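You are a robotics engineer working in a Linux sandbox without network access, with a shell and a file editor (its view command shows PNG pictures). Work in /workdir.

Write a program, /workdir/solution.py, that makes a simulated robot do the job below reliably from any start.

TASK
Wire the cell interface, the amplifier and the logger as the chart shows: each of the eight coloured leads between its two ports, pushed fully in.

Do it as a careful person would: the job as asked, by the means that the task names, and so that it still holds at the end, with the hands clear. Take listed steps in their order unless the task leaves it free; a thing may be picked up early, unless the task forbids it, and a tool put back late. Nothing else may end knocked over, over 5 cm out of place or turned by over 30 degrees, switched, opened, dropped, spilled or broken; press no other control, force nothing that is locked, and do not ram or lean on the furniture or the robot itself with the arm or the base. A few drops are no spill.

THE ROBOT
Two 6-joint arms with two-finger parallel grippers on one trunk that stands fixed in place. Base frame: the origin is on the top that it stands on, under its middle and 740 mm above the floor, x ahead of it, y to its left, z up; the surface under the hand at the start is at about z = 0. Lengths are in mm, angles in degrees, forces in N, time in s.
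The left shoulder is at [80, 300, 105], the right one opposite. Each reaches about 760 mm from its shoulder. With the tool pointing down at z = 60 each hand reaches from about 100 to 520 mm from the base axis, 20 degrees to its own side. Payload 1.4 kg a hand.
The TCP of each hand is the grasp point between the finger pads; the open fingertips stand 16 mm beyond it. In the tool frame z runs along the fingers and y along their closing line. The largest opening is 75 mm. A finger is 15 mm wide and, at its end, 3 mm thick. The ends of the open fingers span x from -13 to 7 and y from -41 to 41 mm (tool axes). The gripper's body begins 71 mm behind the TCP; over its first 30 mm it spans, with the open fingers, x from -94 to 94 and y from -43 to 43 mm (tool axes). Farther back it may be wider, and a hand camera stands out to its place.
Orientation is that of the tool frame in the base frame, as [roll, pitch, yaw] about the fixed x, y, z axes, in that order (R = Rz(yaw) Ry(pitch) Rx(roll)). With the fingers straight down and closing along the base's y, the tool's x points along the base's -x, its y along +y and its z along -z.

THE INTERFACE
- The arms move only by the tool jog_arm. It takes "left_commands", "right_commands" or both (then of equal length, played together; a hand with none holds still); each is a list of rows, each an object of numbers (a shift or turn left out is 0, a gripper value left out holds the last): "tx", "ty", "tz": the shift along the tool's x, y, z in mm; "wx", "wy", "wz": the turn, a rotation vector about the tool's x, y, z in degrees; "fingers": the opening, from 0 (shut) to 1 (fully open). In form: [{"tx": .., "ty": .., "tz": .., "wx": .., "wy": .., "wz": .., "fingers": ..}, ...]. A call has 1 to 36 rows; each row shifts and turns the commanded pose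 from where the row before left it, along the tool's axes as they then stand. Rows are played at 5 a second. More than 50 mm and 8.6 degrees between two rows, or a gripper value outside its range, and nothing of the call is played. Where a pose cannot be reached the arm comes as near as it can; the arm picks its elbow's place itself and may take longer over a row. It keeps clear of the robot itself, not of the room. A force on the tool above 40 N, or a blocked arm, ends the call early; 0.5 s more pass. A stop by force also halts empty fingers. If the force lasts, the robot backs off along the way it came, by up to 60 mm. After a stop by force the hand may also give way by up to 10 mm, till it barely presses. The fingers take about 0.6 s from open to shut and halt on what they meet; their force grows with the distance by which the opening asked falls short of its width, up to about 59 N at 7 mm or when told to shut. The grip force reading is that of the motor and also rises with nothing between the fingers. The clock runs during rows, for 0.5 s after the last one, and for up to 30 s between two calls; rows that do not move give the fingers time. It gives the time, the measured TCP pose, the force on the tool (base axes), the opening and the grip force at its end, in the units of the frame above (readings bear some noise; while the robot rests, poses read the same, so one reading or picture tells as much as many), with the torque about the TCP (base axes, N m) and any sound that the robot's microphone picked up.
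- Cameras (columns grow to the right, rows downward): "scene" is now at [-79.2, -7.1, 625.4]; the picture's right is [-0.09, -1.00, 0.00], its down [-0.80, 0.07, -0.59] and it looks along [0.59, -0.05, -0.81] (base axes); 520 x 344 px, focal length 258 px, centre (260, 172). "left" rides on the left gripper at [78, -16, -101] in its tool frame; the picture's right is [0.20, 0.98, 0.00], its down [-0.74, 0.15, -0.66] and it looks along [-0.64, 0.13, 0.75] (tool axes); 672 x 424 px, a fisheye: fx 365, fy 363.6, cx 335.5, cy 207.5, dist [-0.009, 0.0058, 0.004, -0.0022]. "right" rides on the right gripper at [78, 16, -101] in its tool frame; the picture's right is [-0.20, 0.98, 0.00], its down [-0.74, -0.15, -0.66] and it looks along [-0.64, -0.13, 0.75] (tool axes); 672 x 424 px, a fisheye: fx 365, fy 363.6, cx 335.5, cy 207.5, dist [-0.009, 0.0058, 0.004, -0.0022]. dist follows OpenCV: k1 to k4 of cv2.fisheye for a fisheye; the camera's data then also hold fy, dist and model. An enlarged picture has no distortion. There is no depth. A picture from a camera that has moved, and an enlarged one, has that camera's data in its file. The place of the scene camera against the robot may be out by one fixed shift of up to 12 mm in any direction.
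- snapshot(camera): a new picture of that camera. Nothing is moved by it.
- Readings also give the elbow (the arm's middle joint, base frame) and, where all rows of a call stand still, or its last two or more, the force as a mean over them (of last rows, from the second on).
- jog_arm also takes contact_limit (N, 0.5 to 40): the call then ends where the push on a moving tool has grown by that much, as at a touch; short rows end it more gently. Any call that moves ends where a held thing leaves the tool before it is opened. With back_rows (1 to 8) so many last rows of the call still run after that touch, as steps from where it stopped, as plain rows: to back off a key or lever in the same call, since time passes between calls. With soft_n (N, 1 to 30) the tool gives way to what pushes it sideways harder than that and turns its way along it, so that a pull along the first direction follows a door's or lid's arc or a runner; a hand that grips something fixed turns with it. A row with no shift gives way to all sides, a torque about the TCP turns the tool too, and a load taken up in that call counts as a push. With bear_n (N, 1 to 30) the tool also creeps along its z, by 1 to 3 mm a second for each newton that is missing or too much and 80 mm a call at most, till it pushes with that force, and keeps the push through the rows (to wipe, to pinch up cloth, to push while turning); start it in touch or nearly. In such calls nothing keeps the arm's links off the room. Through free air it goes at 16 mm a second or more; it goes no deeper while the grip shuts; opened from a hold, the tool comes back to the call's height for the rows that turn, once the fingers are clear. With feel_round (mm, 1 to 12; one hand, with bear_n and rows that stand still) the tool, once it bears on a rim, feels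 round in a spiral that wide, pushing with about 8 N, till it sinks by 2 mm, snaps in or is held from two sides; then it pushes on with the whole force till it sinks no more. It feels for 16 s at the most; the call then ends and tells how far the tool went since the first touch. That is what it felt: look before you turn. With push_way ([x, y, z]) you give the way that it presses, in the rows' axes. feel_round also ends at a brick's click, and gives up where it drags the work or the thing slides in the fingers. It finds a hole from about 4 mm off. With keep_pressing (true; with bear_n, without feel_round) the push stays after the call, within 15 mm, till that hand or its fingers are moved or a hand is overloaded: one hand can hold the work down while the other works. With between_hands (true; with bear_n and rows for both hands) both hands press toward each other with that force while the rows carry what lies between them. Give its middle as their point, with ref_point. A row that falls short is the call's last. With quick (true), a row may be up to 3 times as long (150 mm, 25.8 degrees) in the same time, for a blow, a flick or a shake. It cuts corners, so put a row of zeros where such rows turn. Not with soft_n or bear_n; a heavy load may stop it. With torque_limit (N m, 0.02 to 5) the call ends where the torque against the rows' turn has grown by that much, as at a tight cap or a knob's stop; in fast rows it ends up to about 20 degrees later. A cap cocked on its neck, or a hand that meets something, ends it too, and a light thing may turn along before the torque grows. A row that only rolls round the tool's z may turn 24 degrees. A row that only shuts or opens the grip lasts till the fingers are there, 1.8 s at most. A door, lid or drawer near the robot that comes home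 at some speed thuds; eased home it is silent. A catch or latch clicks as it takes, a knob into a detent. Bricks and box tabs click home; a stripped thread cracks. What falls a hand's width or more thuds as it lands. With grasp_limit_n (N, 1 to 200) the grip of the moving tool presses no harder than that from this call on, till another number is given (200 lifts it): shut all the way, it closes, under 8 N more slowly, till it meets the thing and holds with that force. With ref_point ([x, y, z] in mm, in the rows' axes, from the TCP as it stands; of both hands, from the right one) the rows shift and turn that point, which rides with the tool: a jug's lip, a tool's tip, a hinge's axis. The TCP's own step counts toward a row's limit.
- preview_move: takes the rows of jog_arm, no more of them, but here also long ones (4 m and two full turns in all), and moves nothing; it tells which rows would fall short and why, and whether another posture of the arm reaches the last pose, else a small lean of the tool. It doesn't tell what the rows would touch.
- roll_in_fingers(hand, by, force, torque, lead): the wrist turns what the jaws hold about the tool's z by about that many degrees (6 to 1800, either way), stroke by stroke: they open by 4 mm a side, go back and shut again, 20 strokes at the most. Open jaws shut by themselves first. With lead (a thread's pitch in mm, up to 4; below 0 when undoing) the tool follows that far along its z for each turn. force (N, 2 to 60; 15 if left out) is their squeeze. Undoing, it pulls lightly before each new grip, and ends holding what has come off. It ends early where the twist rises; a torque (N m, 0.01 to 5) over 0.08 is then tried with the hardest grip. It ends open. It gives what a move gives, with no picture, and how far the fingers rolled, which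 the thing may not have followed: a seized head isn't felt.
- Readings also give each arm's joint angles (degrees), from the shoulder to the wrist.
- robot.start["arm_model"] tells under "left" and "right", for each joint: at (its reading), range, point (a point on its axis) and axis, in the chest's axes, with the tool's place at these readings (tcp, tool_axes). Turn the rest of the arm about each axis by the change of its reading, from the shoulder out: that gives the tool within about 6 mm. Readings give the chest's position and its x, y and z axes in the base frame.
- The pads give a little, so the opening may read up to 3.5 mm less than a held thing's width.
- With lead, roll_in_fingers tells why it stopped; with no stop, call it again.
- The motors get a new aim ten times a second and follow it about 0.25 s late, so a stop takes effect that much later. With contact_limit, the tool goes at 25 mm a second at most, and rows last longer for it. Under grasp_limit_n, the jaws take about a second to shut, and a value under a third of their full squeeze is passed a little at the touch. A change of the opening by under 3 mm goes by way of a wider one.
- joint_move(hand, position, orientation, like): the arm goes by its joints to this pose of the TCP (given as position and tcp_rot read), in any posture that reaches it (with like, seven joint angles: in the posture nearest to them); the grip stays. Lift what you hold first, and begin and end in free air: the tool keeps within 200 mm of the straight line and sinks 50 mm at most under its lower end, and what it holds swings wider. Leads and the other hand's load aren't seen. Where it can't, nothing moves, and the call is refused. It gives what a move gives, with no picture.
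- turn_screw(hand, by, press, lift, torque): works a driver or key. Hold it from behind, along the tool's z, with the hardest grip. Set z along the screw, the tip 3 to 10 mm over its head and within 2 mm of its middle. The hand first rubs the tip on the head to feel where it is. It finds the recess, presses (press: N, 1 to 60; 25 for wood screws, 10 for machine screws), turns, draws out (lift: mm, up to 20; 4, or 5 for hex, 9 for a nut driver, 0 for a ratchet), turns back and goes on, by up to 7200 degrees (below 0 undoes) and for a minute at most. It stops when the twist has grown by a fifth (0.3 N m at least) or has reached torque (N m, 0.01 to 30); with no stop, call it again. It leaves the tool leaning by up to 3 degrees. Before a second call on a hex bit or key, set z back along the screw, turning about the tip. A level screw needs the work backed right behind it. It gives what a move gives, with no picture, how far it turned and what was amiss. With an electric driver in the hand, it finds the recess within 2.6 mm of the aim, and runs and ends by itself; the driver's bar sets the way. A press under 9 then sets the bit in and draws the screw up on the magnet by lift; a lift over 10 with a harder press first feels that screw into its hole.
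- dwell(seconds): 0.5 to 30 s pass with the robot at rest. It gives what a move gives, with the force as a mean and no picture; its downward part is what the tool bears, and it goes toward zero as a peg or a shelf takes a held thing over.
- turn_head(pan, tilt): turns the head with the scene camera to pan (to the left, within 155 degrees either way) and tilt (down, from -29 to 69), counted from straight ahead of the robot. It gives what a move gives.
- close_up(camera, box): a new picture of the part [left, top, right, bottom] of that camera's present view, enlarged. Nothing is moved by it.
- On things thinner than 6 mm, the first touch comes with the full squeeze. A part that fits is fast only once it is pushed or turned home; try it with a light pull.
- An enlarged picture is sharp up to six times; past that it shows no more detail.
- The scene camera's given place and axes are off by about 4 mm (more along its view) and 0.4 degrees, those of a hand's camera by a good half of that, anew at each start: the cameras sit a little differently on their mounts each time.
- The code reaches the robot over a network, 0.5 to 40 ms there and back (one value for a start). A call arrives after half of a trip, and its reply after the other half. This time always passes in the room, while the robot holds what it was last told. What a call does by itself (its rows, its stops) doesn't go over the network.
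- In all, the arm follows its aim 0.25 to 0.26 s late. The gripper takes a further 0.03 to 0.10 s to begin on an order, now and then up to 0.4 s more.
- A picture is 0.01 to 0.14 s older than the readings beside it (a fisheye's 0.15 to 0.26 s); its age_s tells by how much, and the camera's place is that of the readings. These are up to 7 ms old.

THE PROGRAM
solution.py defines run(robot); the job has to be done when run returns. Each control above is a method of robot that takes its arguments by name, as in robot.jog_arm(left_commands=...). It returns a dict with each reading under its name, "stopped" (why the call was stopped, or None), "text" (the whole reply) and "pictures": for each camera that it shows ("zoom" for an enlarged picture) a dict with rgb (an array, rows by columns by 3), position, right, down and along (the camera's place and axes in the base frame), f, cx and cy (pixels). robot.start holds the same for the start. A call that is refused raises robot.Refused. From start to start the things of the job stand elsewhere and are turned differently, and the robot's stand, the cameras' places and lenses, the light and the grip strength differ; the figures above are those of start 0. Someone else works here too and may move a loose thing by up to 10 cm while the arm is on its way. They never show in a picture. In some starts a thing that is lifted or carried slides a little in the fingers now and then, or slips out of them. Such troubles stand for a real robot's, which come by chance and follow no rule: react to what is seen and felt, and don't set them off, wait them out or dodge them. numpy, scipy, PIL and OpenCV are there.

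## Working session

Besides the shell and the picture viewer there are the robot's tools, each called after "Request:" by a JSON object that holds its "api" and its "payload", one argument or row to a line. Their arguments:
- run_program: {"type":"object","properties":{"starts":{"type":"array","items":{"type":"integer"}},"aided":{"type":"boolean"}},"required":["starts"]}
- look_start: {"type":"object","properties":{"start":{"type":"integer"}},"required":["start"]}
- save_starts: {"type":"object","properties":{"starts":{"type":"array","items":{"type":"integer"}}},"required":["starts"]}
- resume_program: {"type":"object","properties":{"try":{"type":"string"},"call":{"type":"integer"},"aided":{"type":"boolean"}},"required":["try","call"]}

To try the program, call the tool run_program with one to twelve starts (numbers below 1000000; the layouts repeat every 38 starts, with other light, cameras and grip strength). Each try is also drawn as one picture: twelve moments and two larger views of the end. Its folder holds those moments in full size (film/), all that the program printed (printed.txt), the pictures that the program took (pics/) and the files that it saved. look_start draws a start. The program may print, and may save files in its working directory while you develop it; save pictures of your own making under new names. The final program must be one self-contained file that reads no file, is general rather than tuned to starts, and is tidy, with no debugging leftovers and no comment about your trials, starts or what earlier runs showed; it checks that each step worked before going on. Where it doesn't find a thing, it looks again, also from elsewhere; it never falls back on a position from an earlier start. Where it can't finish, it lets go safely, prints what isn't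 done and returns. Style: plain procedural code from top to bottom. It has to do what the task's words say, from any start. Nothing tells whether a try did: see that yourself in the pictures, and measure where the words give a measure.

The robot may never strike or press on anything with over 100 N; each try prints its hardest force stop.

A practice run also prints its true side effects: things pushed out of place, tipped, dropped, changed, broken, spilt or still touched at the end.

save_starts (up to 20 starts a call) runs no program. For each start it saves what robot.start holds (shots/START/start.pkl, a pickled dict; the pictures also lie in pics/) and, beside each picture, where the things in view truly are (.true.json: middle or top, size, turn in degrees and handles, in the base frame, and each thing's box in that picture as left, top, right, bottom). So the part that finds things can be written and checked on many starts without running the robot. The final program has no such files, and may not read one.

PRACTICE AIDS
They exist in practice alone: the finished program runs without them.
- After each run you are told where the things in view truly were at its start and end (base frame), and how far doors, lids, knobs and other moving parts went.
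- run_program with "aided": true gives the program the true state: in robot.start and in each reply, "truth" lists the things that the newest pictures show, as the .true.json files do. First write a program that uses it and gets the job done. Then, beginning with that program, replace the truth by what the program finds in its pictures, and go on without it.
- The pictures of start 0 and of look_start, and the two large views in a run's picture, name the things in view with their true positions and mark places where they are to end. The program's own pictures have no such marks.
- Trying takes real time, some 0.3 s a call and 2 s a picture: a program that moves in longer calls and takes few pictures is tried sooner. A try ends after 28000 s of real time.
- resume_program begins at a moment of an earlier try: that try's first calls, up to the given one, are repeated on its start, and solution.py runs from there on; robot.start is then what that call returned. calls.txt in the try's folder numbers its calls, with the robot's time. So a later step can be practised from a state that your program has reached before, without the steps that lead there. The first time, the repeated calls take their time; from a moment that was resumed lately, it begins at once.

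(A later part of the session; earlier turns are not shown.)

```bash
cd /workdir && cat parts/p4_motion.py parts/p5_handling.py
```

```text
# ---------------------------------------------------------------- moving

def hand_balls(hand, opening, grip):
    """Balls (x, y, z, radius) that fill the hand and the plug that it holds, in the tool's frame."""
    finger = [(5, 14, 2), (-4, 14, 2), (4, 2, 3), (-15, 2, 3), (3, -12, 4), (-12, -12, 4), (-27, -12, 4),
              (-1, -34, 8), (-22, -34, 8), (-44, -34, 8), (-5, -56, 12), (-30, -56, 12), (-56, -56, 12), (-82, -62, 12)]
    balls = [(x, side * (opening / 2 + r), z, r) for x, z, r in finger for side in (1, -1)]
    balls += points_of(np.linspace(-88, 1, 5), np.linspace(-37, 37, 4), [-77, -95], [7]).tolist()
    balls += [(-44, 0, -125, 38), (-44, 0, -165, 42), (15, 0, -118, 10), (45, -8 * SIDE[hand], -112, 10),
              (78, -16 * SIDE[hand], -101, 18)]
    if grip is not None:
        balls += [(*apply(grip, [x, 0, 0]), r) for x, r in ((-15, 6), (-4, 9), (6, 9), (19, 3), (TIP - 2, 2))]
    return np.array(balls)


def obstacles(job):
    """All that an arm must keep off, as blocks: inverse poses, middles and half sizes.

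    The last four are the parked left and right arm, and their bases.
    """
    blocks = [(port_pose(job.belief, (box, 0)), box_span(box)) for box in range(3)]
    blocks += [(port_pose(job.belief, port), [[-48, -8, -12], [0, 8, 8]]) for port in job.seated]
    behind = port_pose(job.belief, (AMPLIFIER, 0))[0, 3] + BOX_DEPTH
    spans = [[[behind, -2000, 0], [2000, 2000, 2000]], [[-2000, -2000, 0], [2000, job.wall + 10, 2000]],
             [[-40, -40, 0], [40, 40, 2000]], [[-140, -90, 540], [40, 90, 2000]]]
    spans += [[[10, 300 * side - 105, 0], [105, 300 * side + 105, 45]] for side in SIDE.values()]
    spans += [[[-130, 300 * side - 90, 420], [200, 300 * side + 90, 800]] for side in SIDE.values()]
    spans += [[[5, 300 * side - 50, 0], [118, 300 * side + 50, 145]] for side in SIDE.values()]
    blocks += [(np.eye(4), span) for span in spans]
    spans = np.array([span for _, span in blocks], float)
    return np.array([inverse(T) for T, _ in blocks]), spans.mean(1), (spans[:, 1] - spans[:, 0]) / 2


def room(blocks, hand, q, balls):
    """The least distance of the arm from the blocks, and the least height of its hand."""
    points, T = links(hand, q)
    upper = np.linspace(points[0], points[1], 5)[1:]
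    centres = np.r_[upper, np.linspace(points[1], points[2], 6)[1:], points[3:], apply(T, balls[:, :3])]
    radii = np.r_[40, 40, 40, 50, np.full(6, 48), balls[:, 3]]
    local = np.einsum('bij,nj->bni', blocks[0][:, :3, :3], centres) + blocks[0][:, None, :3, 3]
    beyond = abs(local - blocks[1][:, None]) - blocks[2][:, None]
    distances = np.linalg.norm(np.maximum(beyond, 0), axis=2) + np.minimum(beyond.max(2), 0) - radii
    distances[-2:, :len(upper)] = distances[-4 if hand == 'left' else -3] = np.inf
    return distances.min(), (centres[:, 2] - radii).min()


def workable(hand, q, spare=0):
    """Whether the joints are in range, the elbow is bent and the wrist is well off the axis of the base."""
    out = (links(hand, q)[0][3] - links(hand, q)[0][0]) @ turn(z=q[0])[:, 0] + 20
    return q[2] > 24 and out > 45 and np.all((q > JOINT_LOW + spare) & (q < JOINT_HIGH - spare))


def reach_joints(job, hand, T):
    """The joint angles for a true pose; None if the arm cannot work there."""
    q = joints_for(hand, T)
    return q if q[2] > 24 and workable(hand, q - joint_errors(job.belief, hand, q)) else None


def fits(job, blocks, hand, poses, balls, margin=3.0):
    for T in poses:
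        q = reach_joints(job, hand, T)
        if q is None or room(blocks, hand, q, balls)[0] < margin:
            return False
    return True


def row_count(A, B, pace):
    step = to_vector(inverse(A) @ B)
    return max(np.linalg.norm(step[:3]) / pace, np.linalg.norm(step[3:]) / 7.5)


def trailing(job, hand):
    return np.linalg.norm(read_pose(job.reply, hand)[:3, 3] - job.aim[hand][:3, 3])


def settle(job, hand, aim):
    """Commands a pose close by, exactly and whatever was commanded before."""
    angles = Rotation.from_matrix(aim[:3, :3]).as_euler('xyz', degrees=True)
    try:
        job.reply = job.robot.joint_move(hand=hand, position=aim[:3, 3].tolist(), orientation=angles.tolist(),
                                         like=list(job.reply[hand + '_joint angles']))
    except job.robot.Refused as refusal:
        raise Trouble(f'the {hand} arm cannot get there: {refusal}')
    job.aim[hand] = read_pose(job.reply, hand) if job.reply['stopped'] else aim
    if job.reply['stopped'] or trailing(job, hand) > 10:
        raise Trouble(f'the {hand} arm is held back')


def play(job, hand, aims, pace=45, opening=None, rest=1, free=True, **options):
    """Commands the poses one after the other, along straight lines of at most pace mm a row.

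    free: nothing holds the tool, so that it has to arrive.
    """
    poses = [job.aim[hand]]
    for aim in aims:
        last = poses[-1]
        count, step = int(row_count(last, aim, pace)) + 1, to_vector(inverse(last) @ aim)
        poses += [last @ from_vector(step * k / count) for k in range(1, count + 1)]
    poses += poses[-1:] * rest
    rows = [dict(zip(('tx', 'ty', 'tz', 'wx', 'wy', 'wz'), to_vector(inverse(A) @ B).tolist()))
            for A, B in zip(poses, poses[1:])]
    if opening is not None:
        rows[0]['fingers'] = opening / FULL_OPENING
    for first in range(0, len(rows), 36):
        job.reply = job.robot.jog_arm(**{hand + '_commands': rows[first:first + 36]}, **options)
        job.snapped |= 'snap' in str(job.reply.get('heard'))
        job.aim[hand] = read_pose(job.reply, hand) if job.reply['stopped'] else poses[:first + 37][-1]
        if job.reply['stopped'] and options:
            return
        if job.reply['stopped']:
            raise Trouble(f"the {hand} arm was stopped: {job.reply['stopped']}")
        if 'out of reach' in job.reply['text'] and trailing(job, hand) > 25:
            settle(job, hand, read_pose(job.reply, hand))
            raise Trouble(f'the {hand} arm fell short')
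        if free and trailing(job, hand) > 6:
            settle(job, hand, job.aim[hand])


def move(job, hand, goals, pace=10, **options):
    """A short move along straight lines through true poses."""
    play(job, hand, [reading_for(job.belief, hand, T) for T in goals], pace, **options)
    return where(job, hand)


def move_exactly(job, hand, T):
    settle(job, hand, reading_for(job.belief, hand, T))
    job.reply = job.robot.dwell(seconds=0.7)   # the pictures lag behind the readings


def set_fingers(job, hand, opening):
    play(job, hand, [], opening=opening, rest=3, free=False)
    return job.reply[hand + '_gripper_width']


def sweep(hand, stops, pace):
    """Joint angles from stop to stop, one set a row."""
    path = []
    for a, b in zip(stops, stops[1:]):
        probes = [forward(hand, q) for q in np.linspace(a, b, 6)]
        count = int(5.2 * max(row_count(A, B, pace) for A, B in zip(probes, probes[1:]))) + 1
        path += list(np.linspace(a, b, count + 1)[1:])
    return path


def detours(job, hand, start, goal):
    """Lists of stops between two postures, the plainest first."""
    yield []
    for lift in (30, 70, 120):
        raised = [reach_joints(job, hand, shifted(forward(hand, q), [-0.5 * lift, 0, lift])) for q in (start, goal)]
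        raised = [q for q in raised if q is not None]
        yield from [[q] for q in raised] + [raised]
    chance = np.random.default_rng(0)
    for spread in np.linspace(0.1, 1, 200):
        yield [start + (goal - start) * share + spread * (chance.uniform(0, 0.5) * (PARKED - start)
                                                          + chance.normal(0, 20, 6)) for share in (0.2, 0.8)]


def route(job, hand, start, goal, balls, pace, allowed=None):
    """Joint angles, one set a row, that lead clear of all things; None if there is no such way."""
    blocks = obstacles(job)
    least = np.min([(12, 60)] + [np.array(room(blocks, hand, q, balls)) - 1.5 for q in (start, goal)], axis=0)
    for stops in detours(job, hand, start, goal):
        if all(workable(hand, q, 4) for q in stops):
            path = sweep(hand, [start, *stops, goal], pace)
            if all(np.all(room(blocks, hand, q, balls) >= least) and (allowed is None or allowed(forward(hand, q)))
                   for q in path):
                return path
    return None


def travel(job, hand, goals, opening=None, anchor=None):
    """Takes the tool through true poses, clear of all things; a held plug stays within its lead of the anchor."""
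    grip, poses = job.grip[hand], [where(job, hand), *goals]
    balls = hand_balls(hand, max(job.reply[hand + '_gripper_width'], opening or 0), grip)
    stops = [joints_for(hand, T) for T in poses]

    def stretch(T):
        return 0 if anchor is None else np.linalg.norm(apply(T @ grip, BEND) - anchor)

    most, path = max(SPAN, *map(stretch, poses)) + 10, []
    for start, goal in zip(stops, stops[1:]):
        part = route(job, hand, start, goal, balls, 42 if grip is None else 26, lambda T: stretch(T) <= most)
        if part is None:
            raise Trouble(f'the {hand} arm finds no free way')
        path += part
    play(job, hand, [reading_for(job.belief, hand, forward(hand, q)) for q in path], 48, opening)


def park(job, hand):
    travel(job, hand, [forward(hand, PARKED)])


# ---------------------------------------------------------------- handling a plug

def dip_of(plug):
    """How far a plug's pin points downward."""
    return -np.degrees(np.arcsin(plug[2, 0]))


def grasp_pose(plug, twist, lean, gap=3.2):
    """The tool on a plug, turned against it by twist, with the fingertips gap above the plug's underside."""
    heading = heading_of(plug) + twist
    T = tool_pose(plug[:3, 3], heading, lean - np.clip(dip_of(plug) * np.cos(np.radians(twist)), -3, 25))
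    corner = turn(z=heading) @ [0.2 * (lean - LEAN) - 1, 0, gap - HALF]
    return shifted(T, corner - T[:3, :3] @ [7, 0, 16])


def grip_after(plug, twist, T):
    """The pose of a plug in the tool's frame, once the fingers at T have shut on it and squared it."""
    return inverse(T) @ pose(turn(z=heading_of(plug) + wrapped(twist, 90)) @ turn(y=dip_of(plug)), plug[:3, 3])


def opening_for(twist):
    return 25 + 0.3 * abs(wrapped(twist, 90))


def hover(T):
    """The tool straight above T, high enough to pass over the leads that hang from the ports."""
    return shifted(T, [0, 0, max(0, 84 - T[2, 3])])


def at_depth(port, depth, rise=0.0):
    """The pose of a plug whose tip is so deep in the port with this pose."""
    return port @ pose(place=[depth - TIP, 0, rise])


def staged(port):
    return at_depth(port, -18, 12)


USUAL_GRIP = inverse(grasp_pose(np.eye(4), 0, LEAN))


def holds_plug(job, hand):
    return 11.3 < job.reply[hand + '_gripper_width'] < 14.6


def can_grasp(job, blocks, hand, plug, twist, lean, margin=4.0):
    T = grasp_pose(plug, twist, lean)
    return fits(job, blocks, hand, [T, hover(T)], hand_balls(hand, opening_for(twist), None), margin)


def look_down(job, hand, point, heading, distance, opening):
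    """Takes a picture of a point with the hand's camera, steeply from above and behind."""
    ahead = np.array([78, 0, -101]) + distance * np.array([-0.36, 0, 0.93])
    blocks, balls = obstacles(job), hand_balls(hand, opening, None)
    for swing, farther, lean in points_of([0, 15, -15, 35, -35, 70, -70], [0, 25], [18, 30, 42, 5]):
        T = tool_pose(point + [0, 0, farther], heading + swing, lean) @ pose(place=-ahead)
        if fits(job, blocks, hand, [T], balls, 8):
            travel(job, hand, [T], opening)
            return hand_view(job, hand, apply(inverse(where(job, hand)), point), 90)
    raise Trouble('the hand cannot get there to look')


def grasp(job, hand, plug, twist, lean, gap):
    """Comes down on a plug at this pose and shuts the fingers on it; twists more or less if room is short."""
    blocks = obstacles(job)
    twists = [twist + off for off in (0, 7, -7, 14, -14, 24, -24) if abs(wrapped(twist + off, 90)) < 30]
    twist = next((twist for twist in twists if can_grasp(job, blocks, hand, plug, twist, lean, 1.5)), None)
    if twist is None:
        raise Trouble('there is no room for the hand')
    T = grasp_pose(plug, twist, lean, gap)
    travel(job, hand, [hover(T)], opening_for(twist))
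    move(job, hand, [shifted(T, [0, 0, 22])], 16, rest=0)
    move_exactly(job, hand, shifted(T, [0, 0, 13]))
    for _ in range(2):
        if move(job, hand, [T], 5, free=False, contact_limit=18)[2, 3] < T[2, 3] + 2.2:
            break
    if where(job, hand)[2, 3] > T[2, 3] + 4.5:
        raise Trouble('something is under the fingers')
    T = where(job, hand)
    width = set_fingers(job, hand, 0)
    if not holds_plug(job, hand):
        raise Trouble(f'the fingers shut on {width} mm')
    job.grip[hand] = grip_after(plug, twist, T)


def pick(job, hand, plug, twist, lean, gap):
    picture = look_down(job, hand, plug.pose[:3, 3], heading_of(plug.pose) + twist, 170, opening_for(twist))
    grasp(job, hand, sight_lying_plug(job, picture, plug), twist, lean, gap)
    move(job, hand, [hover(where(job, hand))], 14, rest=0)
    if not holds_plug(job, hand):
        raise Trouble('the plug slipped out')


def arc_over(pivot, start, end, radius):
    """Points from above start to above end, at a radius from the pivot."""
    points = np.linspace(start, end, int(np.linalg.norm((end - start)[:2]) / 80) + 2)
    heights = pivot[2] + np.sqrt(np.maximum(radius ** 2 - np.square(points - pivot)[:, :2].sum(1), 0))
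    return np.c_[points[:, :2], np.maximum(heights, 90)]


def holding_pose(job, blocks, hand, point, heading):
    """A pose in which the hand holds the bend of its lead at a point, turned toward a heading; None if there is none."""
    grip, outward = job.grip[hand], np.degrees(np.arctan2(point[1] - 300 * SIDE[hand], point[0] - 60))
    for farther, share, lean in points_of([0, 40, 80], [1, 0.5, 0], [LEAN, 55, 68, 81, 100]):
        T = tool_pose((0, 0, 0), outward + share * np.clip(heading - outward, -45, 45), lean)
        T = shifted(T, point + farther * turn(z=outward)[:, 0] - apply(T @ grip, BEND))
        if workable(hand, joints_for(hand, T), 7) and fits(job, blocks, hand, [T], hand_balls(hand, 14, grip), 20):
            return T
    return None


def bring(job, hand, goal, pivot, landing=None):
    """Carries the held plug to above the pose goal, so high that its lead does not sweep the table.

    pivot: the lead's other end. With a landing, that end is lifted out from among the other leads too, and is
    laid down on top of them at that pose.
    """
    grip, blocks = job.grip[hand], obstacles(job)
    ends = where(job, hand), hover(goal @ inverse(grip))
    here, there = (apply(T @ grip, BEND) for T in ends)
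    first, last = (np.degrees(np.arctan2(-T[0, 1], T[1, 1])) for T in ends)
    if landing is None:
        points = arc_over(pivot, here, there, SPAN - 30)
        headings = np.linspace(first, last, len(points))
    else:
        touch = apply(landing, [60, 0, -HALF])   # the plug tips over and is drawn back from where it touches down
        flight = np.r_[arc_over(pivot, here, pivot, SPAN + 10), arc_over(pivot, pivot, touch, 0) + [0, 0, SPAN + 50]]
        points = np.r_[flight, arc_over(touch, touch, there, SPAN + 73)]
        away = np.degrees(np.arctan2(*(there - touch)[1::-1]))   # a lead that is bent much would swing the plug round
        headings = np.interp(range(len(points)), [0, len(flight) - 1], [first, np.clip(away, last - 35, last + 35)])
    poses = [holding_pose(job, blocks, hand, point, heading) for point, heading in zip(points, headings)]
    travel(job, hand, [T for T in poses if T is not None] + [ends[1]], anchor=pivot if landing is None else None)
    if not holds_plug(job, hand):
        raise Trouble('the plug slipped out')


def lay_down(job, hand, spot):
    """Lowers the held plug onto the table at the pose spot."""
    T = shifted(spot, [0, 0, 2.5]) @ inverse(job.grip[hand])
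    move(job, hand, [shifted(T, [0, 0, 16])], 14, rest=0, free=False)
    move(job, hand, [T], 5, free=False, contact_limit=18)
    set_fingers(job, hand, 28)
    job.grip[hand] = None


def carry(job, hand, plugs, pace):
    """Takes the held plug along straight lines through these poses."""
    move(job, hand, [plug @ inverse(job.grip[hand]) for plug in plugs], pace)


def sight_both(job, hand, port, last, reach):
    """Looks at the held plug and its port, last seen at last: the port's pose, and the pin's tip in its frame."""
    if not holds_plug(job, hand):
        raise Trouble('the plug slipped out')
    picture = hand_view(job, hand, USUAL_GRIP[:3, 3], 120)
    job.grip[hand] = sight_held_plug(job, picture, job.grip[hand])
    plug = picture['tool'] @ job.grip[hand]
    expected = pose(port_pose(job.belief, port)[:3, :3], last[:3, 3])
    try:
        seen = sight_port(job, picture, port, expected, reach, [plug])[0]
    except Trouble:
        seen = sight_port(job, picture, port, expected, 14, [plug], 0.6)[0]
    tip = apply(inverse(seen) @ plug, [TIP, 0, 0])
    job.engaged = tip[0] > -0.5
    return seen, tip


def press(job, hand, seen, depth, force, pace=6):
    """Takes the pin to a depth, with the soft joints wound up to give this force.

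    A hard push slants downward, which keeps the box from sliding.
    """
    grip = job.grip[hand]
    q = joints_for(hand, reading_for(job.belief, hand, at_depth(seen, depth) @ inverse(grip)))
    push = seen[:3, :3] @ [force, 0, -0.8 * max(force - 3, 0)]
    torques = jacobian(hand, q, apply(grip, [TIP - 5, 0, 0])).T @ push
    play(job, hand, [forward(hand, q + np.degrees(torques / STIFFNESS))], pace, free=False)


def pull_out(job, hand, port, seen):
    """Draws the pin straight back; tells whether it came clear of the port."""
    press(job, hand, seen, -10, -2, 4)
    return sight_both(job, hand, port, seen, 6)[1][0] < -2


def line_up(job, hand, port, seen):
    """Sets the pin right before the hole; returns the port's pose as seen from there."""
    for tolerance in (1.2, 1.6, 2.2, 3.5):
        move_exactly(job, hand, at_depth(seen, -4) @ inverse(job.grip[hand]))
        seen, tip = sight_both(job, hand, port, seen, 5)
        if np.hypot(*tip[1:]) < tolerance:
            return seen
    raise Trouble('the pin cannot be lined up')


def enter(job, hand, port):
    """Puts the pin of the held plug into the hole; returns the port's pose as seen from there."""
    seen, tip = sight_both(job, hand, port, port_pose(job.belief, port), 9)
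    if not fits(job, obstacles(job), hand, [at_depth(seen, FULL_DEPTH) @ inverse(job.grip[hand])],
                hand_balls(hand, 14, None), -2.0):
        raise Trouble('the plug sits badly in the fingers')
    for attempt in range(5):
        if job.snapped or tip[0] > 2.5 and np.hypot(*tip[1:]) < 3 or attempt and not pull_out(job, hand, port, seen):
            return seen @ pose(place=[0, tip[1], tip[2]])
        if attempt == 4:
            raise Trouble('the pin does not find the hole')
        seen = line_up(job, hand, port, seen)
        job.engaged = True
        if attempt % 2:
            way = (inverse(where(job, hand)) @ seen)[:3, 0]
            play(job, hand, [], rest=2, free=False, bear_n=8, feel_round=4, push_way=way.tolist())
            settle(job, hand, read_pose(job.reply, hand))
        else:
            press(job, hand, seen, 8, 3, 4)
        seen, tip = sight_both(job, hand, port, seen, 6)


def push_home(job, hand, port, seen):
    """Pushes the plug on, no harder than it takes, and eases off again; tells whether it went home."""
    for force in (7, 10, 13, 16, 19, 22):
        press(job, hand, seen, 11, force)
        if job.snapped or apply(inverse(seen) @ where(job, hand) @ job.grip[hand], [TIP, 0, 0])[0] > FULL_DEPTH + 6:
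            break
    if job.snapped:
        press(job, hand, seen, FULL_DEPTH, force)
    press(job, hand, seen, FULL_DEPTH if job.snapped else 11, 0, 12)
    return job.snapped or sight_both(job, hand, port, seen, 6)[1][0] > HOME_DEPTH


def shake_off(job, hand, port):
    """Dips the pin and draws it back, so that a lead that has got onto it drops off."""
    near = staged(port_pose(job.belief, port))
    ways = [[near, near @ pose(turn(y=dip), [-back, 0, 25]), near @ pose(place=[-back, 0, 45]),
             near @ pose(place=[0, 0, 45]), near] for dip, back in ((35, 40), (20, 25), (0, 10))]
    for way in ways:
        if fits(job, obstacles(job), hand, [T @ inverse(job.grip[hand]) for T in way], hand_balls(hand, 14, None), 0):
            return carry(job, hand, way, 12)


def back_away(job, hand, port):
    set_fingers(job, hand, 24)
    job.grip[hand] = None
    move(job, hand, [shifted(where(job, hand), port_pose(job.belief, port)[:3, :3] @ [-14, 0, 36])], 12, rest=0)


def inspect(job, hand, port):
    """Looks at a port from above: the pose of the plug in it, and how deep it sits; None and 0 if it is empty."""
    expected, best = port_pose(job.belief, port), (0.3, None, 0)
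    for swing in (0, 25 * SIDE[hand], -25 * SIDE[hand]):
        picture = look_down(job, hand, seat_pose(job, port)[:3, 3], heading_of(expected) + swing, 200, 30)
        seen, information, share = sight_port(job, picture, port, expected, 12, [seat_pose(job, port)])
        if share > 0.7:
            job.lessons.append((picture, port, seen, information))
        poses = [at_depth(seen, FULL_DEPTH) @ pose(turn(x=roll)) for roll in steps(42, 7)]
        shifts = points_of(np.arange(-11, 2, 0.5), steps(0.5, 0.5), [0]) @ seen[:3, :3].T
        score, T = fit_plug(job, picture, None, poses, shifts, (2, 0.3, 0.15, 4, 1.5, 1.5))
        depth = apply(inverse(seen) @ T, [TIP, 0, 0])[0]
        if score > 0.3 and depth > HOME_DEPTH:
            return T, depth
        best = max(best, (score, T, depth), key=lambda find: find[0])
    return best[1:]


def seat(job, hand, colour, port):
    """Plugs in the plug that is held before its port, and lets go of it.

    One whose pin may be in the port is never carried off, since it would drag the box along.
    """
    try:
        for _ in range(3):
            job.snapped = False
            seen = enter(job, hand, port)
            doubt_box(job, port[0])   # the push may shift it
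            if push_home(job, hand, port, seen) or not pull_out(job, hand, port, seen):
                break
            shake_off(job, hand, port)
        else:
            raise Trouble('the plug does not go in')
    except Trouble as trouble:
        if not job.engaged:
            raise
        print(f'{colour} lead: {trouble}')
    job.seated[port], job.engaged = colour, False
    back_away(job, hand, port)


def make_sure(job, hand, port):
    """Looks whether a plug is fully in, and takes hold of it and pushes again if it is not."""
    job.checked.discard(port)
    for _ in range(3):
        plug, depth = inspect(job, hand, port)
        if depth > HOME_DEPTH:
            return job.checked.add(port)
        colour = job.seated.pop(port)
        if plug is None:
            raise Trouble('the plug is not in its port')
        try:
            grasp(job, hand, plug, 0, LEAN, 3.2)
        finally:
            if job.grip[hand] is None:
                job.seated[port] = colour
        job.engaged = True
        seat(job, hand, colour, port)
    raise Trouble('the plug does not stay fully in')
```

```bash
cd /workdir && cat parts/p6_plan.py; cat dev/build.sh dev/sub.py
```

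```text
# ---------------------------------------------------------------- choosing the next step

PLUGGING_GRASPS = [(twist, LEAN) for twist in (0, 12, -12, 24, -24)]
ANY_GRASPS = [(twist + back, lean) for twist in (0, 14, -14, 28, -28) for lean in (LEAN, 22, 4) for back in (0, 180)]


def hands_for(job, blocks, port):
    T = port_pose(job.belief, port)
    poses = [plug @ inverse(USUAL_GRIP) for plug in (staged(T), at_depth(T, FULL_DEPTH + 12))]
    return [hand for hand in SIDE if all(reach_joints(job, hand, T) is not None for T in poses)
            and fits(job, blocks, hand, poses[:1], hand_balls(hand, 24, None))]


def from_panels(job, points):
    """How far points lie in front of the rack."""
    beyond = [abs(apply(inverse(port_pose(job.belief, (box, 0))), points) - box_span(box).mean(0))
              - np.diff(box_span(box), axis=0) / 2 for box in range(3)]
    return np.linalg.norm(np.maximum(beyond, 0)[..., :2], axis=-1).min(0)


def unfinished(job):
    return [colour for colour, ports in CHART.items() if any(port not in job.seated for port in ports)]


def anchor_of(job, colour):
    """The bend of a lead behind its plug that is already in; None if neither is."""
    return next((apply(seat_pose(job, port), BEND) for port in CHART[colour] if port in job.seated), None)


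def other_leads(job, table, colour):
    """A map of what is in the way. Leads that hang from a port count far more: one that is caught drags its box."""
    others = {name: lead for name, lead in table.leads.items() if name != colour}
    hanging = sum(lead * (name in job.seated.values()) for name, lead in others.items())
    eye, spots = table.view['pose'][:3, 3], TABLE - TABLE[0, 0]
    beneath = [sample(hanging, (spots + (TABLE - eye) * (z - HALF) / (eye[2] - z))[..., 1::-1]) for z in range(3, 44, 5)]
    return sum(others.values()) + 4 * np.max(beneath, 0)


def best_grasp(job, blocks, others, hand, plug, grasps):
    """The cost, twist and lean of the best grasp: clear of other leads, and unlike those that failed here.

    None if the hand has no room.
    """
    failed = [step.grasp for step in job.failed
              if step.hand == hand and np.linalg.norm(step.plug.pose[:3, 3] - plug[:3, 3]) < 20]
    pin, costs = apply(plug, points_of(np.arange(14, 33, 2), steps(3, 3), [0])), []
    for twist, lean in grasps:
        fingers = apply(plug @ pose(turn(z=twist)), points_of(steps(12, 2), steps(18, 3), [0]))
        likeness = sum(0.25 + np.exp(-np.hypot(wrapped(twist - t), lean - l) / 25) for t, l in failed)
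        costs.append((700 * on_table(others, np.r_[pin, fingers]).mean() + 160 * likeness
                      + 2 * abs(wrapped(twist, 90)) + 0.1 * abs(twist) + 0.3 * (LEAN - lean), twist, lean))
    return next((grasp for grasp in sorted(costs) if can_grasp(job, blocks, hand, plug, *grasp[1:])), None)


def places_round(pivot):
    """The poses in which the far plug of a lead lies at ease, when the lead comes from a port at the pivot."""
    return [level_pose([*pivot[:2], HALF], side * way) @ pose(turn(z=-35 * side), [distance, 0, 0])
            for side, way, distance in points_of([1, -1], np.arange(84, 141, 7), [225, 255, 285])]


def unease(job, others, places):
    """What it costs for a plug to lie at each of the places: other leads, the rack, the robot and the table's ends."""
    middles = np.array([place[:3, 3] for place in places])
    return (600 * on_table(cv2.GaussianBlur(others, (0, 0), 22), middles)
            + 3 * np.maximum(0, 110 - from_panels(job, middles)) + 1.5 * np.maximum(0, 190 - middles[:, 0])
            + 2 * np.maximum(0, abs(middles[:, 1] - job.wall - 600) - 440))


def best_place(job, blocks, costs, places, takers, allowed):
    """The cost and the pose of the cheapest allowed place at which one of the takers can take a plug for plugging."""
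    costs = costs + job.chance.uniform(0, 5, len(places))
    for index in costs.argsort():
        doubts = [places[index] @ pose(turn(z=off), [ahead, 0.8 * off, 0]) for off, ahead in ((-30, 0), (30, 0), (0, 30))]
        if allowed(places[index]) and any(all(any(can_grasp(job, blocks, taker, T, *grasp) for grasp in PLUGGING_GRASPS)
                                              for T in doubts) for taker in takers):
            return costs[index], places[index]
    return np.inf, None


def can_lay(job, blocks, hand, grip, spot):
    T = spot @ inverse(grip)
    return fits(job, blocks, hand, [T, hover(T)], hand_balls(hand, 28, None), 10)


def can_land(job, hand, landing):
    """Whether a hand can let the far end of a lead down at this pose."""
    x, y, _ = apply(landing, [60, 0, 0])
    return (150 < np.hypot(x - 60, y - 300 * SIDE[hand]) < 580 and x > 140 and abs(y - job.wall - 600) < 540
            and from_panels(job, [landing[:3, 3]])[0] > 60)


def plugging_steps(job, blocks, others, plug, hands):
    """The ways to take a plug straight to one of its ports. hands: those that reach each empty port."""
    ports = [port for port in CHART[plug.colour] if port in hands]
    for port in ports:
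        for hand in hands[port]:
            grasp, cost, landing = best_grasp(job, blocks, others, hand, plug.pose, PLUGGING_GRASPS), 0, None
            if grasp and len(ports) == 2:
                places = places_round(apply(seat_pose(job, port), BEND))
                cost, landing = best_place(job, blocks, unease(job, others, places), places,
                                           hands[ports[1 - ports.index(port)]], lambda T: can_land(job, hand, T))
            if grasp:
                yield SimpleNamespace(cost=grasp[0] + cost, grasp=grasp[1:], hand=hand, port=port, landing=landing,
                                      goal=staged(port_pose(job.belief, port)))


def moving_steps(job, blocks, others, plug, takers):
    """The ways to take a plug up only to lay it, or the lead's other end, where one of the takers can plug it in."""
    anchor, other_end = anchor_of(job, plug.colour), pose(turn(z=180), [-SPAN - 50, 0, 0])
    if anchor is None:
        places = [level_pose([x, y, HALF], side * heading) for x, y, side, heading
                  in points_of([190, 230, 270], steps(400, 50), [1, -1], [90, 75])]
        costs = unease(job, others, places) + 0.5 * unease(job, others, [T @ other_end for T in places])
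    else:
        places = places_round(anchor)
        costs = unease(job, others, places)
    for hand in SIDE:
        grasp = best_grasp(job, blocks, others, hand, plug.pose, ANY_GRASPS)
        if grasp is None:
            continue
        grip = grip_after(plug.pose, grasp[1], grasp_pose(plug.pose, *grasp[1:]))
        for held_end in (np.eye(4), other_end) if anchor is None else (np.eye(4),):
            cost, place = best_place(job, blocks, costs, places, takers, lambda T: (
                (anchor is not None or can_land(job, hand, T @ held_end @ other_end))
                and can_lay(job, blocks, hand, grip, T @ held_end)))
            if place is not None:
                yield SimpleNamespace(cost=200 + grasp[0] + cost, grasp=grasp[1:], hand=hand, port=None,
                                      goal=place @ held_end,
                                      landing=place @ held_end @ other_end if anchor is None else None)


def far_end_of(job, table, plug, plugs):
    """About where the bend at the other end of a plug's lead is. plugs: all that were found of that lead."""
    if anchor_of(job, plug.colour) is not None:
        return anchor_of(job, plug.colour)
    if len(plugs) == 2 and plugs[1].score > 1.55:
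        return apply(plugs[plugs[0] is plug].pose, BEND)
    ways = np.r_[TABLE[table.leads[plug.colour] > 0], [apply(plug.pose, BEND)]] - plug.pose[:3, 3]
    distances = np.linalg.norm(ways, axis=1)
    farthest = np.argmax(distances * (distances < SPAN + 110))
    return plug.pose[:3, 3] + ways[farthest] * max(0.88, 220 / distances[farthest])


def choose_step(job, table):
    """A begun lead comes first, then those nearest to the rack, where the finished ones will hang."""
    blocks, turns, best = obstacles(job), {}, SimpleNamespace(cost=np.inf)
    hands = {port: hands_for(job, blocks, port) for ports in CHART.values() for port in ports if port not in job.seated}
    for colour in unfinished(job):
        ahead = np.average(TABLE[..., 0], weights=table.leads[colour] + 1e-9)
        turns[colour] = (4000 - 5 * ahead if anchor_of(job, colour) is None else 0) + 150 * job.failures[colour]
    for colour in sorted(turns, key=turns.get):
        plugs = find_plugs(job, table, colour) if turns[colour] < best.cost else []
        others, takers = other_leads(job, table, colour), {hand for port in CHART[colour] for hand in hands.get(port, ())}
        for ways, least, choices in ((plugging_steps, 0, hands), (moving_steps, 200, takers)):
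            for plug in plugs:
                for step in ways(job, blocks, others, plug, choices) if turns[colour] + least < best.cost else ():
                    step.cost += (turns[colour] + 800 * max(0, 1.65 - plug.score)
                                  + job.chance.uniform(0, 1 + 60 * job.failures[colour]))
                    if step.cost < best.cost:
                        best = SimpleNamespace(**vars(step), plug=plug, others=others, takers=takers,
                                               pivot=far_end_of(job, table, plug, plugs))
    return best if best.cost < np.inf else None


# ---------------------------------------------------------------- the job

def get_ready(job):
    """Lifts both arms out of the head's view, and finds the cameras' mounts, the wall and the boxes."""
    for hand in SIDE:
        raised = tool_pose(job.aim[hand][:3, 3] + [-20, 0, 65], 0, 20)
        path = sweep(hand, [joints_for(hand, job.aim[hand]), joints_for(hand, raised), RAISED], 42)
        play(job, hand, [forward(hand, q) for q in path], 48, FULL_OPENING)
        measure_mount(job, hand)
        play(job, hand, [forward(hand, q) for q in sweep(hand, [RAISED, PARKED], 42)], 48)
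    for pan, tilt in ((0, 60), (0, 48), (15, 55), (-15, 55)):
        job.robot.turn_head(pan=pan, tilt=tilt)
        view = table_view(job)
        boxes = find_boxes(view)
        if boxes:
            break
    else:
        raise Trouble('the three boxes were not found')
    for box, T in boxes.items():
        place_box(job, box, T)
    for box, T in boxes.items():
        seen, information, _ = fit_edges(view, T, disc_outline(range(PORTS[box])), (4, 3, 2, 2), (15, 15, 15, 1, 1, 5))
        learn(job, view, (box, 0), seen, information)
    job.wall = find_wall(view)


def calibrate(job, hand, sights):
    """Looks at ports from several postures, the first from afar, to learn how the arm is off its readings."""
    first = True
    for port, heading, lean, distance in sights:
        ahead = np.array([78, 0, -101]) + distance * np.array([-0.39, 0, 0.92])
        T = tool_pose(port_pose(job.belief, port)[:3, 3], heading, lean) @ pose(place=-ahead)
        if not fits(job, obstacles(job), hand, [T], hand_balls(hand, 0, None), 25):
            continue
        try:
            travel(job, hand, [T], 0)
            picture = hand_view(job, hand, ahead, 200 if first else 160)
            seen = sight_port(job, picture, port, port_pose(job.belief, port), 39 if first else 10, least=0.7)
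            learn(job, picture, port, *seen[:2])
            first = False
        except Trouble as trouble:
            print(f'calibrating the {hand} arm: {trouble}')
    park(job, hand)
    if first:
        raise Trouble(f'the {hand} hand does not see the panels')


def withdraw(job, hand):
    """Opens the fingers, lifts the hand clear and parks it."""
    if job.reply[hand + '_gripper_width'] < 20:
        set_fingers(job, hand, 24)
    job.grip[hand] = None
    for lift in (0, 20, 40, 60):
        try:
            T = where(job, hand)
            if lift or T[2, 3] < 80:
                move(job, hand, [shifted(hover(T), [-lift / 2, 0, lift])], 14, rest=0, free=False)
            park(job, hand)
            break
        except Trouble as trouble:
            print(f'parking the {hand} arm: {trouble}')
    else:
        raise Trouble(f'the {hand} arm cannot be parked')
    while job.lessons:
        learn(job, *job.lessons.pop())


def put_back(job, step, pivot):
    """Lays the held plug at a free place, or else on the table close by."""
    hand, blocks, places = step.hand, obstacles(job), places_round(pivot)
    spot = best_place(job, blocks, unease(job, step.others, places), places, step.takers,
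                      lambda T: can_lay(job, blocks, hand, job.grip[hand], T))[1]
    if spot is not None:
        with suppress(Trouble):
            bring(job, hand, spot, pivot)
            return lay_down(job, hand, spot)
    held = where(job, hand) @ job.grip[hand]
    for back, share in points_of([0, 30, 60, 100, 150], [1, 0.5, 0]):
        spot = level_pose([held[0, 3] - back, held[1, 3], HALF], share * heading_of(held))
        if can_lay(job, blocks, hand, job.grip[hand], spot) and from_panels(job, [spot[:3, 3]])[0] > 70:
            with suppress(Trouble):
                travel(job, hand, [hover(spot @ inverse(job.grip[hand]))])
                return lay_down(job, hand, spot)


def do_step(job, step):
    colour, hand, pivot = step.plug.colour, step.hand, step.pivot
    try:
        pick(job, hand, step.plug, *step.grasp, job.chance.uniform(2, 5.5) if job.failures[colour] else 3.2)
        bring(job, hand, step.goal, pivot, step.landing)
        pivot = pivot if step.landing is None else apply(step.landing, BEND)
        if step.port is None:
            lay_down(job, hand, step.goal)
            job.failures[colour] += 0.3
        else:
            carry(job, hand, [step.goal], 12)
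            seat(job, hand, colour, step.port)
            make_sure(job, hand, step.port)
            job.failures[colour] = 0
    except Trouble as trouble:
        print(f'{colour} lead: {trouble}')
        job.failures[colour] += 1
        job.failed.append(step)
        if job.grip[hand] is not None and holds_plug(job, hand):
            put_back(job, step, pivot)
    withdraw(job, hand)


def check_ports(job):
    """Looks at every port once more, and mends what has come loose."""
    blocks = obstacles(job)
    hands = {port: min(hands_for(job, blocks, port) or SIDE, key=lambda hand: -SIDE[hand] * seat_pose(job, port)[1, 3])
             for port in job.seated}
    for hand in SIDE:
        for port in sorted(port for port in hands if hands[port] == hand):
            try:
                make_sure(job, hand, port)
            except Trouble as trouble:
                print(f'checking port {port}: {trouble}')
                withdraw(job, hand)
        withdraw(job, hand)


def wire(job):
    """Does one step after the other till all leads are in, or till no step is left or too many have failed."""
    for _ in range(60):
        table = survey(job)
        if not unfinished(job):
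            check_ports(job)
            if not unfinished(job):
                return
            continue
        step = choose_step(job, table)
        if step is None or len(job.failed) > 24:
            return
        do_step(job, step)


def run(robot):
    start = robot.start
    job = SimpleNamespace(robot=robot, reply=start, aim={hand: read_pose(start, hand) for hand in SIDE},
                          belief=np.zeros(len(FIRST_DOUBT)), doubt=np.diag(np.square(FIRST_DOUBT)), lessons=[],
                          wall=None, seated={}, checked=set(), missed=[], snapped=False, engaged=False, grip=dict.fromkeys(SIDE),
                          failed=[], failures=Counter(), chance=np.random.default_rng(1))
    job.given_mount = {hand: inverse(job.aim[hand]) @ given_pose(start['pictures'][hand]) for hand in SIDE}
    job.mount = dict(job.given_mount)
    try:
        get_ready(job)
        calibrate(job, 'left', [((INTERFACE, 3), -10, 42, 290), ((INTERFACE, 2), 0, 35, 270), ((INTERFACE, 0), 35, 42, 190),
                                ((AMPLIFIER, 1), -40, 30, 190), ((AMPLIFIER, 3), 0, 45, 190)])
        calibrate(job, 'right', [((AMPLIFIER, 4), 15, 42, 290), ((LOGGER, 0), 0, 35, 250), ((LOGGER, 0), -30, 42, 190),
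                                 ((AMPLIFIER, 6), 40, 30, 190), ((AMPLIFIER, 3), 0, 45, 190)])
        wire(job)
    except (Trouble, robot.Refused) as trouble:
        print('stopped:', trouble)
    undone = [colour for colour, ports in CHART.items() if not job.checked.issuperset(ports)]
    print('not done, or not seen to be fully in: ' + ', '.join(undone) if undone else 'all eight leads are fully in')
#!/bin/bash
cd /workdir
if [ "$1" = final ]; then cat parts/p*.py > solution.py; else cat parts/p*.py dev/debug.py $1 > solution.py; fi
python -c "import ast;ast.parse(open('solution.py').read())" && wc -l solution.py
def sub(f,a,b):
    f='/workdir/parts/'+{'1':'p1_geometry','2':'p2_edges','3':'p3_belief','4':'p4_motion','5':'p5_handling','6':'p6_plan'}[str(f)]+'.py' if len(str(f))==1 else f
    s=open(f).read(); assert s.count(a)==1,(f,s.count(a),a); open(f,'w').write(s.replace(a,b))

def between(f,a,b,new):
    import glob
    f=glob.glob('/workdir/parts/p%s_*.py'%f)[0]; s=open(f).read(); i=s.index(a); j=s.index(b,i) if b else len(s); open(f,'w').write(s[:i]+new+s[j:])
```

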